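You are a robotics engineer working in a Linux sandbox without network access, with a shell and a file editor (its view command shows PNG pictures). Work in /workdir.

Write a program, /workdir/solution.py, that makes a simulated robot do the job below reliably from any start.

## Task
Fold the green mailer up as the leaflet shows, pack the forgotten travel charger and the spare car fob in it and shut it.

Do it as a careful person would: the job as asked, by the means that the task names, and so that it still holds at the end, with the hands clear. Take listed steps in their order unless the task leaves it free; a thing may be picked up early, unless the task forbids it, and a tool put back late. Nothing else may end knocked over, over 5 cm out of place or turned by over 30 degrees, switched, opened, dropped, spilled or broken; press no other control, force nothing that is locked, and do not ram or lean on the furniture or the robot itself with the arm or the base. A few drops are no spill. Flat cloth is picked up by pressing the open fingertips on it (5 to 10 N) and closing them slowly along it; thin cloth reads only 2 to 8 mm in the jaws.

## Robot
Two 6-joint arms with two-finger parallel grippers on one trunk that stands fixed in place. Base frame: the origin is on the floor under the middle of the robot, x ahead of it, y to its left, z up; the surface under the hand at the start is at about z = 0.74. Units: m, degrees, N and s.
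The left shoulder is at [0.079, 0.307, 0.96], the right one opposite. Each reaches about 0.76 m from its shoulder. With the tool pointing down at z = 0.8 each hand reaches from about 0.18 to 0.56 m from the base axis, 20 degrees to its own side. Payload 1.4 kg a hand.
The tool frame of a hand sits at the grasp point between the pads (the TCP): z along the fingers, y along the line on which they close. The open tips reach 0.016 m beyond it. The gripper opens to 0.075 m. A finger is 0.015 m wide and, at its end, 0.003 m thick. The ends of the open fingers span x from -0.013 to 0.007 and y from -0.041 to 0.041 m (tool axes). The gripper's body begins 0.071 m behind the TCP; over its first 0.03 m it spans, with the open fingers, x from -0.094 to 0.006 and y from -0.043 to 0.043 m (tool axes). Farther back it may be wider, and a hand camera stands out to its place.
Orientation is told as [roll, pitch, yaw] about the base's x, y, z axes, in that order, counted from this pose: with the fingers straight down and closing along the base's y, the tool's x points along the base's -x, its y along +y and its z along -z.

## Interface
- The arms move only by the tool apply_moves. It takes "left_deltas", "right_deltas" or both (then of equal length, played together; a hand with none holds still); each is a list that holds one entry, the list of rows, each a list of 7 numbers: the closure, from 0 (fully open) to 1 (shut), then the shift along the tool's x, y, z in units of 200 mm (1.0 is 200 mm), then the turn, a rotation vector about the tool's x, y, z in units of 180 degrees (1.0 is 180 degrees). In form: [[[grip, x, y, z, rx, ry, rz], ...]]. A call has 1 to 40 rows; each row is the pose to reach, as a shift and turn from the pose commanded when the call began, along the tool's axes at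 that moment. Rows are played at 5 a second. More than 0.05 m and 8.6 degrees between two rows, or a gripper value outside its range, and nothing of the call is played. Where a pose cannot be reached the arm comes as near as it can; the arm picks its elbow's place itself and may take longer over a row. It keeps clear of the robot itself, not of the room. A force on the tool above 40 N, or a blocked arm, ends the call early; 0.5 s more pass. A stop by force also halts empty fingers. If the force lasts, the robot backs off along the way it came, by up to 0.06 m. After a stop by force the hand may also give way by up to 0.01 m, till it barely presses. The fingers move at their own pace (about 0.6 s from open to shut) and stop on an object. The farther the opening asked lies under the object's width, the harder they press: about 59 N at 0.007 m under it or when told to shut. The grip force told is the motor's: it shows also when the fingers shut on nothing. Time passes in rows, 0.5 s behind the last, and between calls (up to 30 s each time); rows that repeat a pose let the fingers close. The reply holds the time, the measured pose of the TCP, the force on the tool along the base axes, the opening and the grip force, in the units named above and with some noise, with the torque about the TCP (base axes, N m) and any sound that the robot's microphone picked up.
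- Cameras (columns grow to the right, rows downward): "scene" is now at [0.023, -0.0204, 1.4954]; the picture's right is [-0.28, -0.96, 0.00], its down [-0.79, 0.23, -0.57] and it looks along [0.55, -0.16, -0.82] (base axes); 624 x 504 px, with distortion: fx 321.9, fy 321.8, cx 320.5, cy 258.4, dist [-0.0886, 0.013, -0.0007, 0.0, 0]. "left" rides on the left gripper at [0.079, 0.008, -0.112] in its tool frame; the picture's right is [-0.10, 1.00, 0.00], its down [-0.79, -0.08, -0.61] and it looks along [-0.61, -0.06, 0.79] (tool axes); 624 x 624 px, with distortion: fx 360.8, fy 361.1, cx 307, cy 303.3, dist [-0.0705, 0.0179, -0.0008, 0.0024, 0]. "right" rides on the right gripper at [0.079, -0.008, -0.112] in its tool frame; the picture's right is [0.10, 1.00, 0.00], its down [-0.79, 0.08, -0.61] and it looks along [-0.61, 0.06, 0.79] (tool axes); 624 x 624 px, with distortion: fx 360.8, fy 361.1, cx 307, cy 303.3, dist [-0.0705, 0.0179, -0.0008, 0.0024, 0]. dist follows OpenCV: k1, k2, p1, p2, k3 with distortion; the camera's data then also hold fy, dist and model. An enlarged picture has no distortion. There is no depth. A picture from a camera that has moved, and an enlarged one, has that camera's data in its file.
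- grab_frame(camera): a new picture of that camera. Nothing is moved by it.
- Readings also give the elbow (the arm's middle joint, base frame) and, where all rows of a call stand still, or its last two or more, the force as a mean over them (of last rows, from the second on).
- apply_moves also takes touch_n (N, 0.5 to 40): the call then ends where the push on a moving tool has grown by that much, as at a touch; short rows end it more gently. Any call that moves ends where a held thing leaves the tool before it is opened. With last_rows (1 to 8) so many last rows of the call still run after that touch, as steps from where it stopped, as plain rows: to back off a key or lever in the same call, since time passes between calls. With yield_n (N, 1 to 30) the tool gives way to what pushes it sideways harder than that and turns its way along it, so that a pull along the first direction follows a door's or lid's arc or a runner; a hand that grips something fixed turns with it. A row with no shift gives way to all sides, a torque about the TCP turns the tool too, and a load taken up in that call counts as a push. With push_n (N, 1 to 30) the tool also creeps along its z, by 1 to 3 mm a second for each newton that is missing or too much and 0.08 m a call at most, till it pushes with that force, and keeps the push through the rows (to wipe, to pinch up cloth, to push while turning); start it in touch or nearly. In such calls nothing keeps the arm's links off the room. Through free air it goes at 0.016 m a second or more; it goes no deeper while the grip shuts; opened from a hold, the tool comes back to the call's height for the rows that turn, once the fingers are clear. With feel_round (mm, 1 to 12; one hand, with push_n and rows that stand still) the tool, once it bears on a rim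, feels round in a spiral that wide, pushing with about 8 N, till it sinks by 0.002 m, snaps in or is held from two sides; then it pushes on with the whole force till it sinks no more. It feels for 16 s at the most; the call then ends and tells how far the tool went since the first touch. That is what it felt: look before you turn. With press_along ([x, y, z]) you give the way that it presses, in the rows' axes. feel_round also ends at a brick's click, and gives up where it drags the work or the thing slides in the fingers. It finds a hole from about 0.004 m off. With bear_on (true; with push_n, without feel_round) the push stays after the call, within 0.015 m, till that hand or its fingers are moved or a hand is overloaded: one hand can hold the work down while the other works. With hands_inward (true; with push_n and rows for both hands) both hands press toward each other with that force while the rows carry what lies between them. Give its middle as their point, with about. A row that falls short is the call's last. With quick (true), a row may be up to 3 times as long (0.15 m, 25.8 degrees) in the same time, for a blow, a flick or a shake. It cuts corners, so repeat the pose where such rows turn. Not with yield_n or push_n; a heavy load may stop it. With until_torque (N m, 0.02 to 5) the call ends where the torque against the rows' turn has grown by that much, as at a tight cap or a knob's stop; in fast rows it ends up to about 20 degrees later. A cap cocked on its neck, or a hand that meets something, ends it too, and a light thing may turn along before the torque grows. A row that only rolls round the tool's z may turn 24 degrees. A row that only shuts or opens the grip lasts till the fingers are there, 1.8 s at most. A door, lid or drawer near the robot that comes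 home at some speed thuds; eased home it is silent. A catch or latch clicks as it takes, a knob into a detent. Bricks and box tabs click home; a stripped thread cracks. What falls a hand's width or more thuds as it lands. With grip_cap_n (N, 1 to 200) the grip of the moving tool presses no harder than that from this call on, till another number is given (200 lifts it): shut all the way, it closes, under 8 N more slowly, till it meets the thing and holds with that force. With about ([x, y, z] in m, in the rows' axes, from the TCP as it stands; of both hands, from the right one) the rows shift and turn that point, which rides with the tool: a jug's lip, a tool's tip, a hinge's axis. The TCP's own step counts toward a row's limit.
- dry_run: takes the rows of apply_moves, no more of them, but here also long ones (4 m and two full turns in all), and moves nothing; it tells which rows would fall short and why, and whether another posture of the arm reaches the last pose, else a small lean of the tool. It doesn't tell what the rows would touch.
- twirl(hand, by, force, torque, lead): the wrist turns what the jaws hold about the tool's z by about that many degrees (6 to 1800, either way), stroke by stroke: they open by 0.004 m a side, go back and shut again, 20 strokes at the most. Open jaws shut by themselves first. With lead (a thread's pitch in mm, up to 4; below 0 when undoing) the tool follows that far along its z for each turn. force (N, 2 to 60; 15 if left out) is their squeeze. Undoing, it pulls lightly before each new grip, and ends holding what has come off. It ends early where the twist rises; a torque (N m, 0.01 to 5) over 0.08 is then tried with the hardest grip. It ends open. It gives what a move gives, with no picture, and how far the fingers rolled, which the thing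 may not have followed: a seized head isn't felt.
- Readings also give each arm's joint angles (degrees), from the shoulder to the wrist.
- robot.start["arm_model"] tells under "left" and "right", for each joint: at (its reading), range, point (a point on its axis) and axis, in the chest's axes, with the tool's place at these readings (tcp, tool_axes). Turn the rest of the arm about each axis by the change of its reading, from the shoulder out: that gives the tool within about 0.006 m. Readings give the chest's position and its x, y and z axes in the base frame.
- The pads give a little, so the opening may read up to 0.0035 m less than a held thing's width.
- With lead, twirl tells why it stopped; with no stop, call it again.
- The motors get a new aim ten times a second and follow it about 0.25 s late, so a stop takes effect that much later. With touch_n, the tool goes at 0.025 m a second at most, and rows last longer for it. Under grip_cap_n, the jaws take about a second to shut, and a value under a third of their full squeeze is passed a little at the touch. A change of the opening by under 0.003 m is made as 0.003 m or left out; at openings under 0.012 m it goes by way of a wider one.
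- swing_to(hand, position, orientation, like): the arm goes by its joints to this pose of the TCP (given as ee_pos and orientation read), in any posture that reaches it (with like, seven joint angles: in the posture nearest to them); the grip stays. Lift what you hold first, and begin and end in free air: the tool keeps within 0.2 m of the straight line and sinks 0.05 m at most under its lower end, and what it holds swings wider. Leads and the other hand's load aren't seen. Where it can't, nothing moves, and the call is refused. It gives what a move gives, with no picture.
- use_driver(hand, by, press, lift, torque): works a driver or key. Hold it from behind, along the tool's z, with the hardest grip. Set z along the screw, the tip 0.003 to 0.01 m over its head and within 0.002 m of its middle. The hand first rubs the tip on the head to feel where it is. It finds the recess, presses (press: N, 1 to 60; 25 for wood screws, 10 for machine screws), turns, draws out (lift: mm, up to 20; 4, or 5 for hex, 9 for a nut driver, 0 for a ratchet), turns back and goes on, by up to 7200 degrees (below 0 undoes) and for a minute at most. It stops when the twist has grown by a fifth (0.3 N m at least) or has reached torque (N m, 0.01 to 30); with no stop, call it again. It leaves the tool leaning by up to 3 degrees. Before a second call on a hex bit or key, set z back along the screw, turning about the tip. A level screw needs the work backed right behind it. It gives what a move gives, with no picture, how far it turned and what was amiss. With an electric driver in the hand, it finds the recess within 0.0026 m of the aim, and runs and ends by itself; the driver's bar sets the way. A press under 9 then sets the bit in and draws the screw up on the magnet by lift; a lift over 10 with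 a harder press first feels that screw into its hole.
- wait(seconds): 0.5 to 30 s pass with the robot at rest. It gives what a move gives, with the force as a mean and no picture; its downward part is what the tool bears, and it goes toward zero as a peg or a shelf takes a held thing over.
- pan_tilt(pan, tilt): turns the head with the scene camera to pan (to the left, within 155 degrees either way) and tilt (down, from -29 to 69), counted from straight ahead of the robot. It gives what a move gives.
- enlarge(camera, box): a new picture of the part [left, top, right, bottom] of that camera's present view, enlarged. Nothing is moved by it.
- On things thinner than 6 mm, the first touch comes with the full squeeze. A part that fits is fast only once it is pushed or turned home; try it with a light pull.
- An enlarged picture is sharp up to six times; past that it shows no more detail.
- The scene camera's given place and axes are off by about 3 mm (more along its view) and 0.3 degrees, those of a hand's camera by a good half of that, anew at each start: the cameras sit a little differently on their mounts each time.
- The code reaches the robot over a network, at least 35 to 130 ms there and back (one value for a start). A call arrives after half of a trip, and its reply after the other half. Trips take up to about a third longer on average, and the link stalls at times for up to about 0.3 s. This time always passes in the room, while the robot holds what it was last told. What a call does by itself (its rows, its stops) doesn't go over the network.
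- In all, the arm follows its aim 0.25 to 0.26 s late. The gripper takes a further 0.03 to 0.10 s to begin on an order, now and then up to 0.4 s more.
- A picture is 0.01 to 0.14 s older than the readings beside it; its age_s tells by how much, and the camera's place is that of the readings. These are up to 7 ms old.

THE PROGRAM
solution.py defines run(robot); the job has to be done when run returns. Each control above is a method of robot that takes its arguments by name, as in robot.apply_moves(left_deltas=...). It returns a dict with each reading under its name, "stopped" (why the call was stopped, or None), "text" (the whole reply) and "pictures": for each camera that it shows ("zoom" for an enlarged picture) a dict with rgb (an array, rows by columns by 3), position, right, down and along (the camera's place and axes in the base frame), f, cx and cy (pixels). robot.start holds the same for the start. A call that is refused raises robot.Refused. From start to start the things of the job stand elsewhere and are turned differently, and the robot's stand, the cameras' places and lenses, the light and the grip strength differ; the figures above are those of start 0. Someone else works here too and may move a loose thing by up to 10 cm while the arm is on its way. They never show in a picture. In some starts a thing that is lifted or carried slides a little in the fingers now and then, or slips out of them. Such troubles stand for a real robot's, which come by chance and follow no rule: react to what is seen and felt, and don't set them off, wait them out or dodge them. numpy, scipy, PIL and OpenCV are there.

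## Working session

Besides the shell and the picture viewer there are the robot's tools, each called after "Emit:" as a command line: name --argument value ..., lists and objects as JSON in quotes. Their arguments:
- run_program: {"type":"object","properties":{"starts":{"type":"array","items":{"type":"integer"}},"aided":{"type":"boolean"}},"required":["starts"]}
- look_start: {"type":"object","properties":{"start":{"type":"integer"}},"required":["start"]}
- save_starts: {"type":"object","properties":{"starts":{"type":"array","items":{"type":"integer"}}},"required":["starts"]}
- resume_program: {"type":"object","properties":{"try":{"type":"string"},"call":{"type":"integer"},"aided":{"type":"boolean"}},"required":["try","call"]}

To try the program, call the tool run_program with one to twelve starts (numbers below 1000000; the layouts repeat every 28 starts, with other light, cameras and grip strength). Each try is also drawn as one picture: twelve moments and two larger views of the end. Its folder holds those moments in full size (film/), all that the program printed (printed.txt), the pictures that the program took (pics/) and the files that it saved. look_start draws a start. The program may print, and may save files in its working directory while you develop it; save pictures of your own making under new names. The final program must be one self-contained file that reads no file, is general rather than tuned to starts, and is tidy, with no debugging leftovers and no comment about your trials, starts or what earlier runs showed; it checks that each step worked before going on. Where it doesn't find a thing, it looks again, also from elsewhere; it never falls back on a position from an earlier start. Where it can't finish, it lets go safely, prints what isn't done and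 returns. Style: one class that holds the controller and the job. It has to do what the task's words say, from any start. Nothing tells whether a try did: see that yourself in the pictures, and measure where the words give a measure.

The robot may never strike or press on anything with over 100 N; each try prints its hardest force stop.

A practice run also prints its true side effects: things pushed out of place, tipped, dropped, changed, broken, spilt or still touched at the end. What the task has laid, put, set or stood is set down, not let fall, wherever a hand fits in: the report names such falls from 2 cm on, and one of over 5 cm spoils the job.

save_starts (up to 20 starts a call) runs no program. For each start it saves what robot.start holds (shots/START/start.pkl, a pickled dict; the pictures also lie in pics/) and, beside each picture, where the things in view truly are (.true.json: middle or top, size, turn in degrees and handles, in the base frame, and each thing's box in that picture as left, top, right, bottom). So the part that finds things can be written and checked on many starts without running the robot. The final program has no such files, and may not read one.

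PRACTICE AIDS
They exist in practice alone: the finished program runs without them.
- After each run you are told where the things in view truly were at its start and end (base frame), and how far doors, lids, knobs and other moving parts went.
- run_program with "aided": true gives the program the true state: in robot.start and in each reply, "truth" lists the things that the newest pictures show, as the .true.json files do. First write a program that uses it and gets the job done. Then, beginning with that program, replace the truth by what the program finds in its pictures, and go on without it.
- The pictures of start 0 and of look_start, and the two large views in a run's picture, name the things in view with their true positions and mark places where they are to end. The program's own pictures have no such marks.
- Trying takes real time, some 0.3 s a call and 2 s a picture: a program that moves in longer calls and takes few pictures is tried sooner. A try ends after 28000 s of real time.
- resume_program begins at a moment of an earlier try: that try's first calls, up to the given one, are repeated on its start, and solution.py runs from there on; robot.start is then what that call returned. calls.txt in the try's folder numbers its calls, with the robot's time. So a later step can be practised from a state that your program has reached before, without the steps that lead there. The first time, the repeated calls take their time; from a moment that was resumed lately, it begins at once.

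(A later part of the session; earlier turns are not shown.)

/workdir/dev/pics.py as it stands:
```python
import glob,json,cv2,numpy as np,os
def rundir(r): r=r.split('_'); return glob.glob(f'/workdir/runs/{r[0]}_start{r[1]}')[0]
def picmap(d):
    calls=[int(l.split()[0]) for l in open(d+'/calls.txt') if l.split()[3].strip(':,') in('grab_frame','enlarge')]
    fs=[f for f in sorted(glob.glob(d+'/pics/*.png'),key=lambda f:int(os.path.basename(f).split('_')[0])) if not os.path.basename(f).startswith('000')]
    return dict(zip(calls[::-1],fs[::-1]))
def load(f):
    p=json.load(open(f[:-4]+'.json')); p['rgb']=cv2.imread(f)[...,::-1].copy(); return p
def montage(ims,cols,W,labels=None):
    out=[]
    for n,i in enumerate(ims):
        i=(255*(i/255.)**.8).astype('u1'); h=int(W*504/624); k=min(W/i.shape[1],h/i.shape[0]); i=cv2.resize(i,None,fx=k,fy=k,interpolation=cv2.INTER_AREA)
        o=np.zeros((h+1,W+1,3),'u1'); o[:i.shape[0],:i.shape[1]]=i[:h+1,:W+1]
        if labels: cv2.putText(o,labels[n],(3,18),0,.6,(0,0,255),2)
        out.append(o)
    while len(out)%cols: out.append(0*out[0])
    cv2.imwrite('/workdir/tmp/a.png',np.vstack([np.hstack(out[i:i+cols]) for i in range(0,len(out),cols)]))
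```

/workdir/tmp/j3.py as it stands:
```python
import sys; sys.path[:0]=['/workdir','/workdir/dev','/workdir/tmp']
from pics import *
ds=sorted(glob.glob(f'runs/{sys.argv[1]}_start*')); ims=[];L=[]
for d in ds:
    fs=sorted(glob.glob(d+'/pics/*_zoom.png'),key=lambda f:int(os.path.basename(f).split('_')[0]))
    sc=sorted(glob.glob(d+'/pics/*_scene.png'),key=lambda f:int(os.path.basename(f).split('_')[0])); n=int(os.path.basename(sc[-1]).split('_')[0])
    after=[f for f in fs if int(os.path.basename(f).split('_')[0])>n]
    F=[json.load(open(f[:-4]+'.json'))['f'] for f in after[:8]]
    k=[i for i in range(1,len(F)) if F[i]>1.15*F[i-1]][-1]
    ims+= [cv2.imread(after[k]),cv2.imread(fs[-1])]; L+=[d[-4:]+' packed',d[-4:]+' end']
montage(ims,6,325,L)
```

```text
truly, at the end (base frame, m): green mailer middle [0.374, -0.001, 0.741], turned -96.0 degrees; forgotten travel charger middle [0.375, 0.032, 0.753], turned 173.0 degrees; green mailer right wall top middle [0.364, -0.094, 0.809], turned to 90.3 degrees (shut 90.0, open 0.0); green mailer left wall top middle [0.384, 0.092, 0.809], turned to 89.8 degrees (shut 90.0, open 0.0); green mailer left front ear middle [0.352, 0.095, 0.774], turned to 89.5 degrees (shut 90.0, open 0.0); green mailer right outer wall middle [0.363, -0.097, 0.775], turned to 89.6 degrees (shut 90.0, open 0.0); green mailer right front ear middle [0.332, -0.09, 0.774], turned to 89.5 degrees (shut 90.0, open 0.0); green mailer left outer wall middle [0.384, 0.095, 0.775], turned to 89.6 degrees (shut 90.0, open 0.0); green mailer right inner wall middle [0.364, -0.09, 0.776], turned to 89.1 degrees (shut 90.0, open 0.0); green mailer left inner wall middle [0.383, 0.088, 0.776], turned to 89.6 degrees (shut 90.0, open 0.0); green mailer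 right lid wing middle [0.366, -0.084, 0.781], turned to 94.3 degrees (shut 90.0, open 0.0)
truly, parts that move: green mailer left front ear turns from 90 (shut) to 0 (open) degrees: -0 at the start, -10.9 to 148.3 on the way, 89.5 at the end; green mailer front wall turns from 90 (shut) to 0 (open) degrees: 0 at the start, 0 to 140.3 on the way, 89.3 at the end; green mailer left outer wall turns from 90 (shut) to 0 (open) degrees: -0 at the start, -0 to 91 on the way, 89.6 at the end; green mailer left wall top turns from 90 (shut) to 0 (open) degrees: 0 at the start, 0 to 90.5 on the way, 89.8 at the end; green mailer left inner wall turns from 90 (shut) to 0 (open) degrees: 0 at the start, 0 to 112.1 on the way, 89.6 at the end; green mailer right front ear turns from 90 (shut) to 0 (open) degrees: -0 at the start, -10.9 to 150.6 on the way, 89.5 at the end; green mailer left back ear turns from 90 (shut) to 0 (open) degrees: 0 at the start, -8 to 163.5 on the way, 89.5 at the end; green mailer right inner wall turns from 90 (shut) to 0 (open) degrees: 0 at the start, -0.1 to 106.8 on the way, 89.1 at the end
The mailer is folded, packed and shut.

start 7082: the program ran to its end; ended at 614 s after 557 calls; force stops 0; side effects: none; picture: runs/093_start7082/film.png
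truly, at the start (base frame, m): green mailer middle [0.391, 0.058, 0.741], turned -167.0 degrees; forgotten travel charger middle [0.384, 0.519, 0.75], turned 21.0 degrees; green mailer inside top [0.392, 0.054, 0.743], turned -167.0 degrees; spare car fob middle [0.504, -0.335, 0.748], turned 76.0 degrees; green mailer right lid wing middle [0.323, -0.143, 0.741], turned to 0.0 degrees (shut 90.0, open 0.0); green mailer right back ear middle [0.295, -0.056, 0.741], turned to 0.0 degrees (shut 90.0, open 0.0); green mailer lid middle [0.43, -0.119, 0.741], turned to -0.0 degrees (shut 90.0, open 0.0); green mailer back wall middle [0.411, -0.031, 0.741], turned to -0.0 degrees (shut 90.0, open 0.0); green mailer right outer wall middle [0.264, 0.029, 0.741], turned to -0.0 degrees (shut 90.0, open 0.0); green mailer right wall top middle [0.228, 0.021, 0.741], turned to -0.0 degrees (shut 90.0, open 0.0); green mailer tuck flap middle [0.449, -0.202, 0.741], turned to -0.0 degrees (shut 90.0, open 0.0); green mailer right inner wall middle [0.193, 0.014, 0.741], turned to -0.0 degrees (shut 90.0, open 0.0); green mailer front wall middle [0.371, 0.146, 0.741], turned to 0.0 degrees (shut 90.0, open 0.0); green mailer right front ear middle [0.256, 0.119, 0.741], turned to -0.0 degrees (shut 90.0, open 0.0); green mailer left lid wing middle [0.537, -0.095, 0.741], turned to 0.0 degrees (shut 90.0, open 0.0); green mailer left back ear middle [0.526, -0.004, 0.741], turned to 0.0 degrees (shut 90.0, open 0.0)
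truly, at the end (base frame, m): green mailer middle [0.388, 0.001, 0.741], turned -92.0 degrees; forgotten travel charger middle [0.391, 0.035, 0.753], turned -3.0 degrees; green mailer right wall top middle [0.384, -0.092, 0.809], turned to 90.0 degrees (shut 90.0, open 0.0); green mailer left wall top middle [0.392, 0.094, 0.809], turned to 89.6 degrees (shut 90.0, open 0.0); green mailer right front ear middle [0.352, -0.09, 0.774], turned to 89.5 degrees (shut 90.0, open 0.0); green mailer right outer wall middle [0.384, -0.095, 0.775], turned to 89.6 degrees (shut 90.0, open 0.0); green mailer left front ear middle [0.36, 0.096, 0.774], turned to 89.5 degrees (shut 90.0, open 0.0); green mailer right inner wall middle [0.384, -0.088, 0.776], turned to 89.4 degrees (shut 90.0, open 0.0); green mailer left outer wall middle [0.392, 0.098, 0.775], turned to 89.6 degrees (shut 90.0, open 0.0)
truly, parts that move: green mailer right lid wing turns from 90 (shut) to 0 (open) degrees: 0 at the start, 0 to 162.8 on the way, 94.9 at the end; green mailer right back ear turns from 90 (shut) to 0 (open) degrees: 0 at the start, -8.7 to 162.1 on the way, 89.5 at the end; green mailer lid turns from 90 (shut) to 0 (open) degrees: -0 at the start, -1.9 to 91.3 on the way, 91.2 at the end; green mailer back wall turns from 90 (shut) to 0 (open) degrees: -0 at the start, -0.1 to 139.2 on the way, 91.1 at the end; green mailer right outer wall turns from 90 (shut) to 0 (open) degrees: -0 at the start, -0 to 90.4 on the way, 89.6 at the end; green mailer right wall top turns from 90 (shut) to 0 (open) degrees: -0 at the start, -0 to 98.4 on the way, 90 at the end; green mailer tuck flap turns from 90 (shut) to 0 (open) degrees: -0 at the start, -0 to 123 on the way, 88.4 at the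 end; green mailer right inner wall turns from 90 (shut) to 0 (open) degrees: -0 at the start, -0 to 103.6 on the way, 89.4 at the end
The mailer is folded, packed and shut.

start 7083: the program ran to its end; ended at 666 s after 565 calls; force stops 0; side effects: none; picture: runs/093_start7083/film.png
truly, at the start (base frame, m): green mailer middle [0.369, -0.017, 0.741], turned -59.0 degrees; forgotten travel charger middle [0.37, 0.347, 0.75], turned 166.0 degrees; green mailer inside top [0.373, -0.015, 0.743], turned -59.0 degrees; spare car fob middle [0.57, -0.353, 0.748], turned -112.0 degrees; green mailer left outer wall middle [0.303, 0.095, 0.741], turned to -0.0 degrees (shut 90.0, open 0.0); green mailer left wall top middle [0.284, 0.126, 0.741], turned to 0.0 degrees (shut 90.0, open 0.0); green mailer left inner wall middle [0.265, 0.157, 0.741], turned to 0.0 degrees (shut 90.0, open 0.0); green mailer left back ear middle [0.385, 0.131, 0.741], turned to 0.0 degrees (shut 90.0, open 0.0); green mailer left front ear middle [0.232, 0.039, 0.741], turned to -0.0 degrees (shut 90.0, open 0.0); green mailer back wall middle [0.448, 0.03, 0.741], turned to -0.0 degrees (shut 90.0, open 0.0); green mailer left lid wing middle [0.468, 0.17, 0.741], turned to 0.0 degrees (shut 90.0, open 0.0); green mailer front wall middle [0.292, -0.064, 0.741], turned to 0.0 degrees (shut 90.0, open 0.0); green mailer lid middle [0.524, 0.076, 0.741], turned to -0.0 degrees (shut 90.0, open 0.0); green mailer right back ear middle [0.507, -0.072, 0.741], turned to 0.0 degrees (shut 90.0, open 0.0); green mailer right outer wall middle [0.436, -0.128, 0.741], turned to -0.0 degrees (shut 90.0, open 0.0); green mailer right front ear middle [0.354, -0.165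, 0.741], turned to -0.0 degrees (shut 90.0, open 0.0)
truly, at the end (base frame, m): green mailer middle [0.375, -0.007, 0.741], turned -93.0 degrees; forgotten travel charger middle [0.378, 0.025, 0.753], turned 176.0 degrees; green mailer right wall top middle [0.37, -0.1, 0.809], turned to 89.3 degrees (shut 90.0, open 0.0); green mailer right outer wall middle [0.37, -0.103, 0.775], turned to 89.6 degrees (shut 90.0, open 0.0); green mailer right front ear middle [0.338, -0.098, 0.774], turned to 89.5 degrees (shut 90.0, open 0.0); green mailer left wall top middle [0.381, 0.086, 0.809], turned to 90.0 degrees (shut 90.0, open 0.0); green mailer right inner wall middle [0.37, -0.096, 0.776], turned to 90.1 degrees (shut 90.0, open 0.0); green mailer left front ear middle [0.349, 0.088, 0.774], turned to 89.5 degrees (shut 90.0, open 0.0); green mailer right lid wing middle [0.372, -0.09, 0.781], turned to 94.4 degrees (shut 90.0, open 0.0); green mailer left outer wall middle [0.381, 0.089, 0.775], turned to 89.6 degrees (shut 90.0, open 0.0)
truly, parts that move: green mailer left outer wall turns from 90 (shut) to 0 (open) degrees: -0 at the start, -0 to 90.4 on the way, 89.6 at the end; green mailer left wall top turns from 90 (shut) to 0 (open) degrees: 0 at the start, 0 to 98.2 on the way, 90 at the end; green mailer left inner wall turns from 90 (shut) to 0 (open) degrees: 0 at the start, 0 to 108.6 on the way, 89.4 at the end; green mailer left back ear turns from 90 (shut) to 0 (open) degrees: 0 at the start, -6.8 to 161.4 on the way, 89.5 at the end; green mailer left front ear turns from 90 (shut) to 0 (open) degrees: -0 at the start, -8.2 to 148 on the way, 89.5 at the end; green mailer back wall turns from 90 (shut) to 0 (open) degrees: -0 at the start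, -0.1 to 138.3 on the way, 91.1 at the end; green mailer left lid wing turns from 90 (shut) to 0 (open) degrees: 0 at the start, 0 to 163.7 on the way, 94.4 at the end; green mailer front wall turns from 90 (shut) to 0 (open) degrees: 0 at the start, 0 to 139 on the way, 89.3 at the end
The mailer is folded, packed and shut.
```

```bash
cd /workdir; cp job.py tmp/fallback_093.py; cmp job.py solution.py && echo same; python3 tmp/j3.py 093; cat runs/093_start*/printed.txt | sort | uniq -c; awk 'length>120' solution.py | wc -l; grep -n "open(\|pickle\|truth\|import " solution.py; python3 -m pyflakes solution.py 2>&1 | head -5
```

```text
same
     12 The mailer is folded, packed and shut.
      1 clear the charger out of the way: the charger is no longer where it was seen
      1 pack the charger: the charger is no longer where it was seen
0
7:import re
8:from collections import namedtuple
9:from itertools import product
11:import cv2
12:import numpy as np
13:from scipy.ndimage import binary_fill_holes, map_coordinates
14:from scipy.optimize import least_squares
15:from scipy.spatial.transform import Rotation
python3.13: No module named pyflakes
```

View /workdir/tmp/a.png

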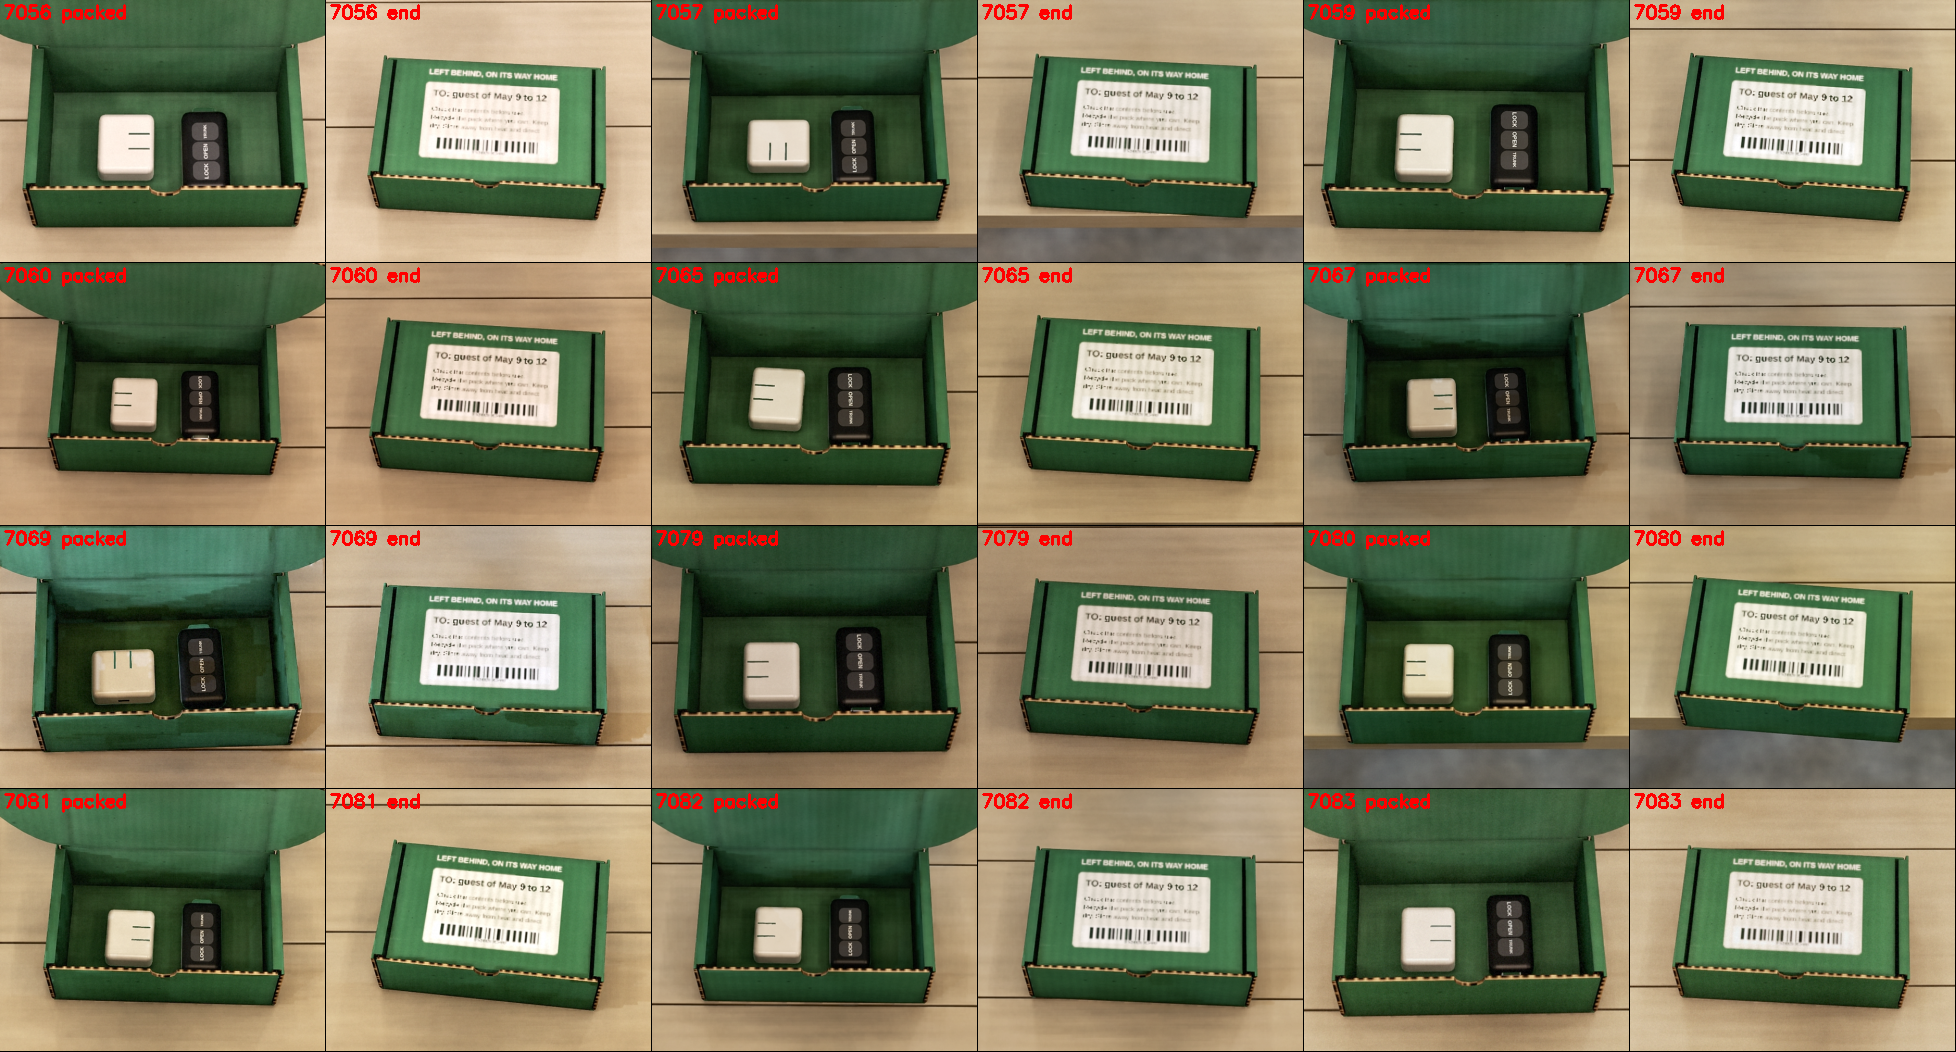

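```bash
cd /workdir; grep -n -i "trial\|debug\|earlier run\|practice\|start [0-9]\|TODO" solution.py; grep -c "^class " solution.py; grep -n "print(" solution.py; python3 -c "import solution; print('imports')"; wc -l solution.py
```

```text
744:            def misses(trial):
745:                return np.sum((edges - self.mark_pixels(view, trial, chosen, points)) * normal, axis=1)
774:        trials = [dict(flat, yaw=yaw, **dict(zip("xy", middle - 49 * heading(yaw + 90))))
776:        state = max(trials, key=lambda trial: self.likeness(view, trial, False))
1
430:                print(f"while putting an item back, {trouble}")
439:                print(f"while drawing back, {trouble}")
1656:                print(f"{step.what}: {trouble}")
1672:            print("The mailer is folded, packed and shut.")
1674:            print(f"Not done: {doing} and all after it ({trouble}).")
imports
1679 solution.py
```

View /workdir/runs/093_start7080/film.png

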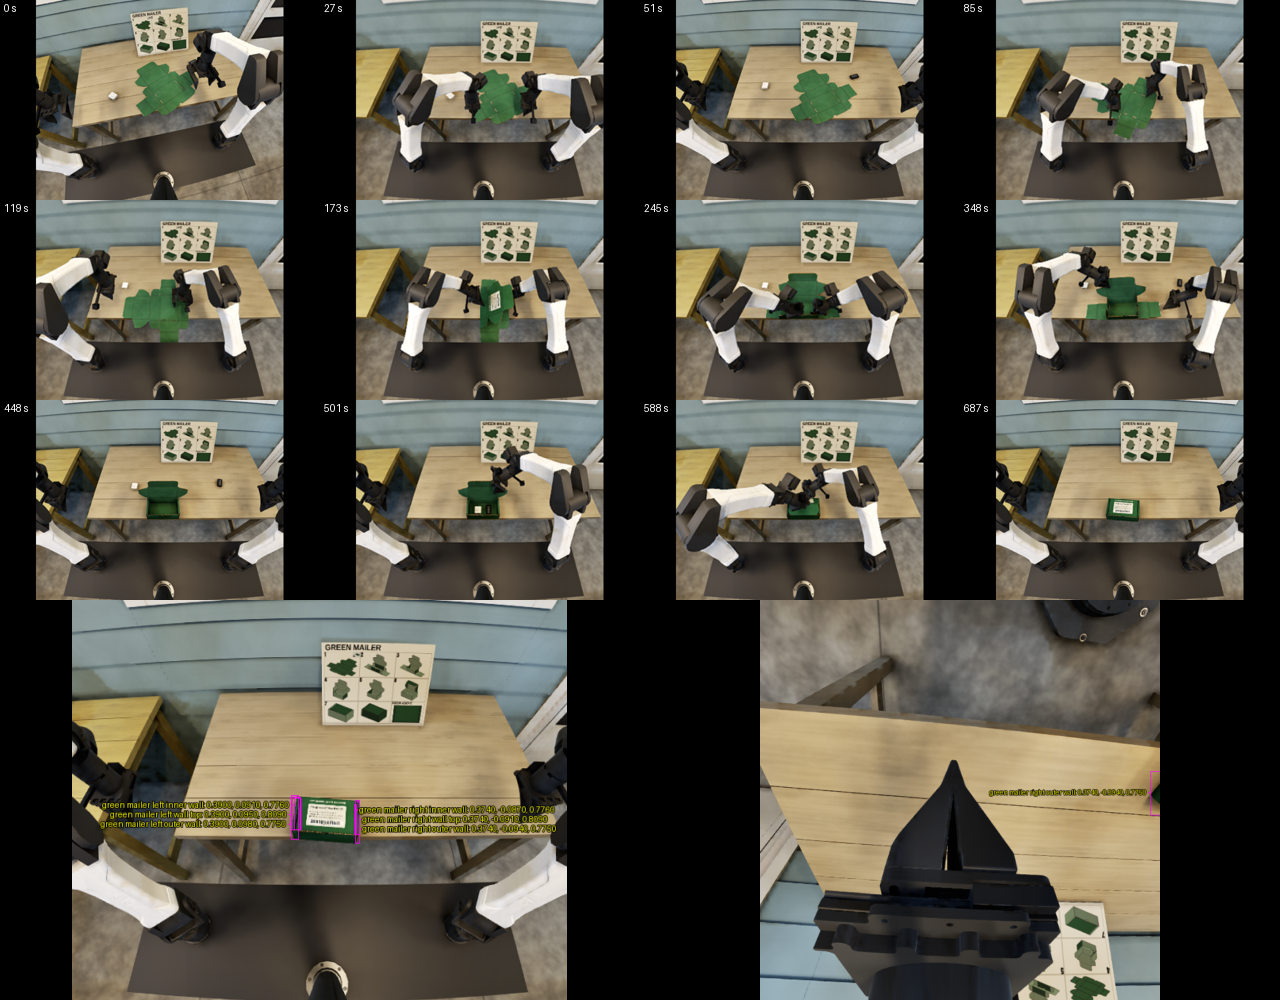

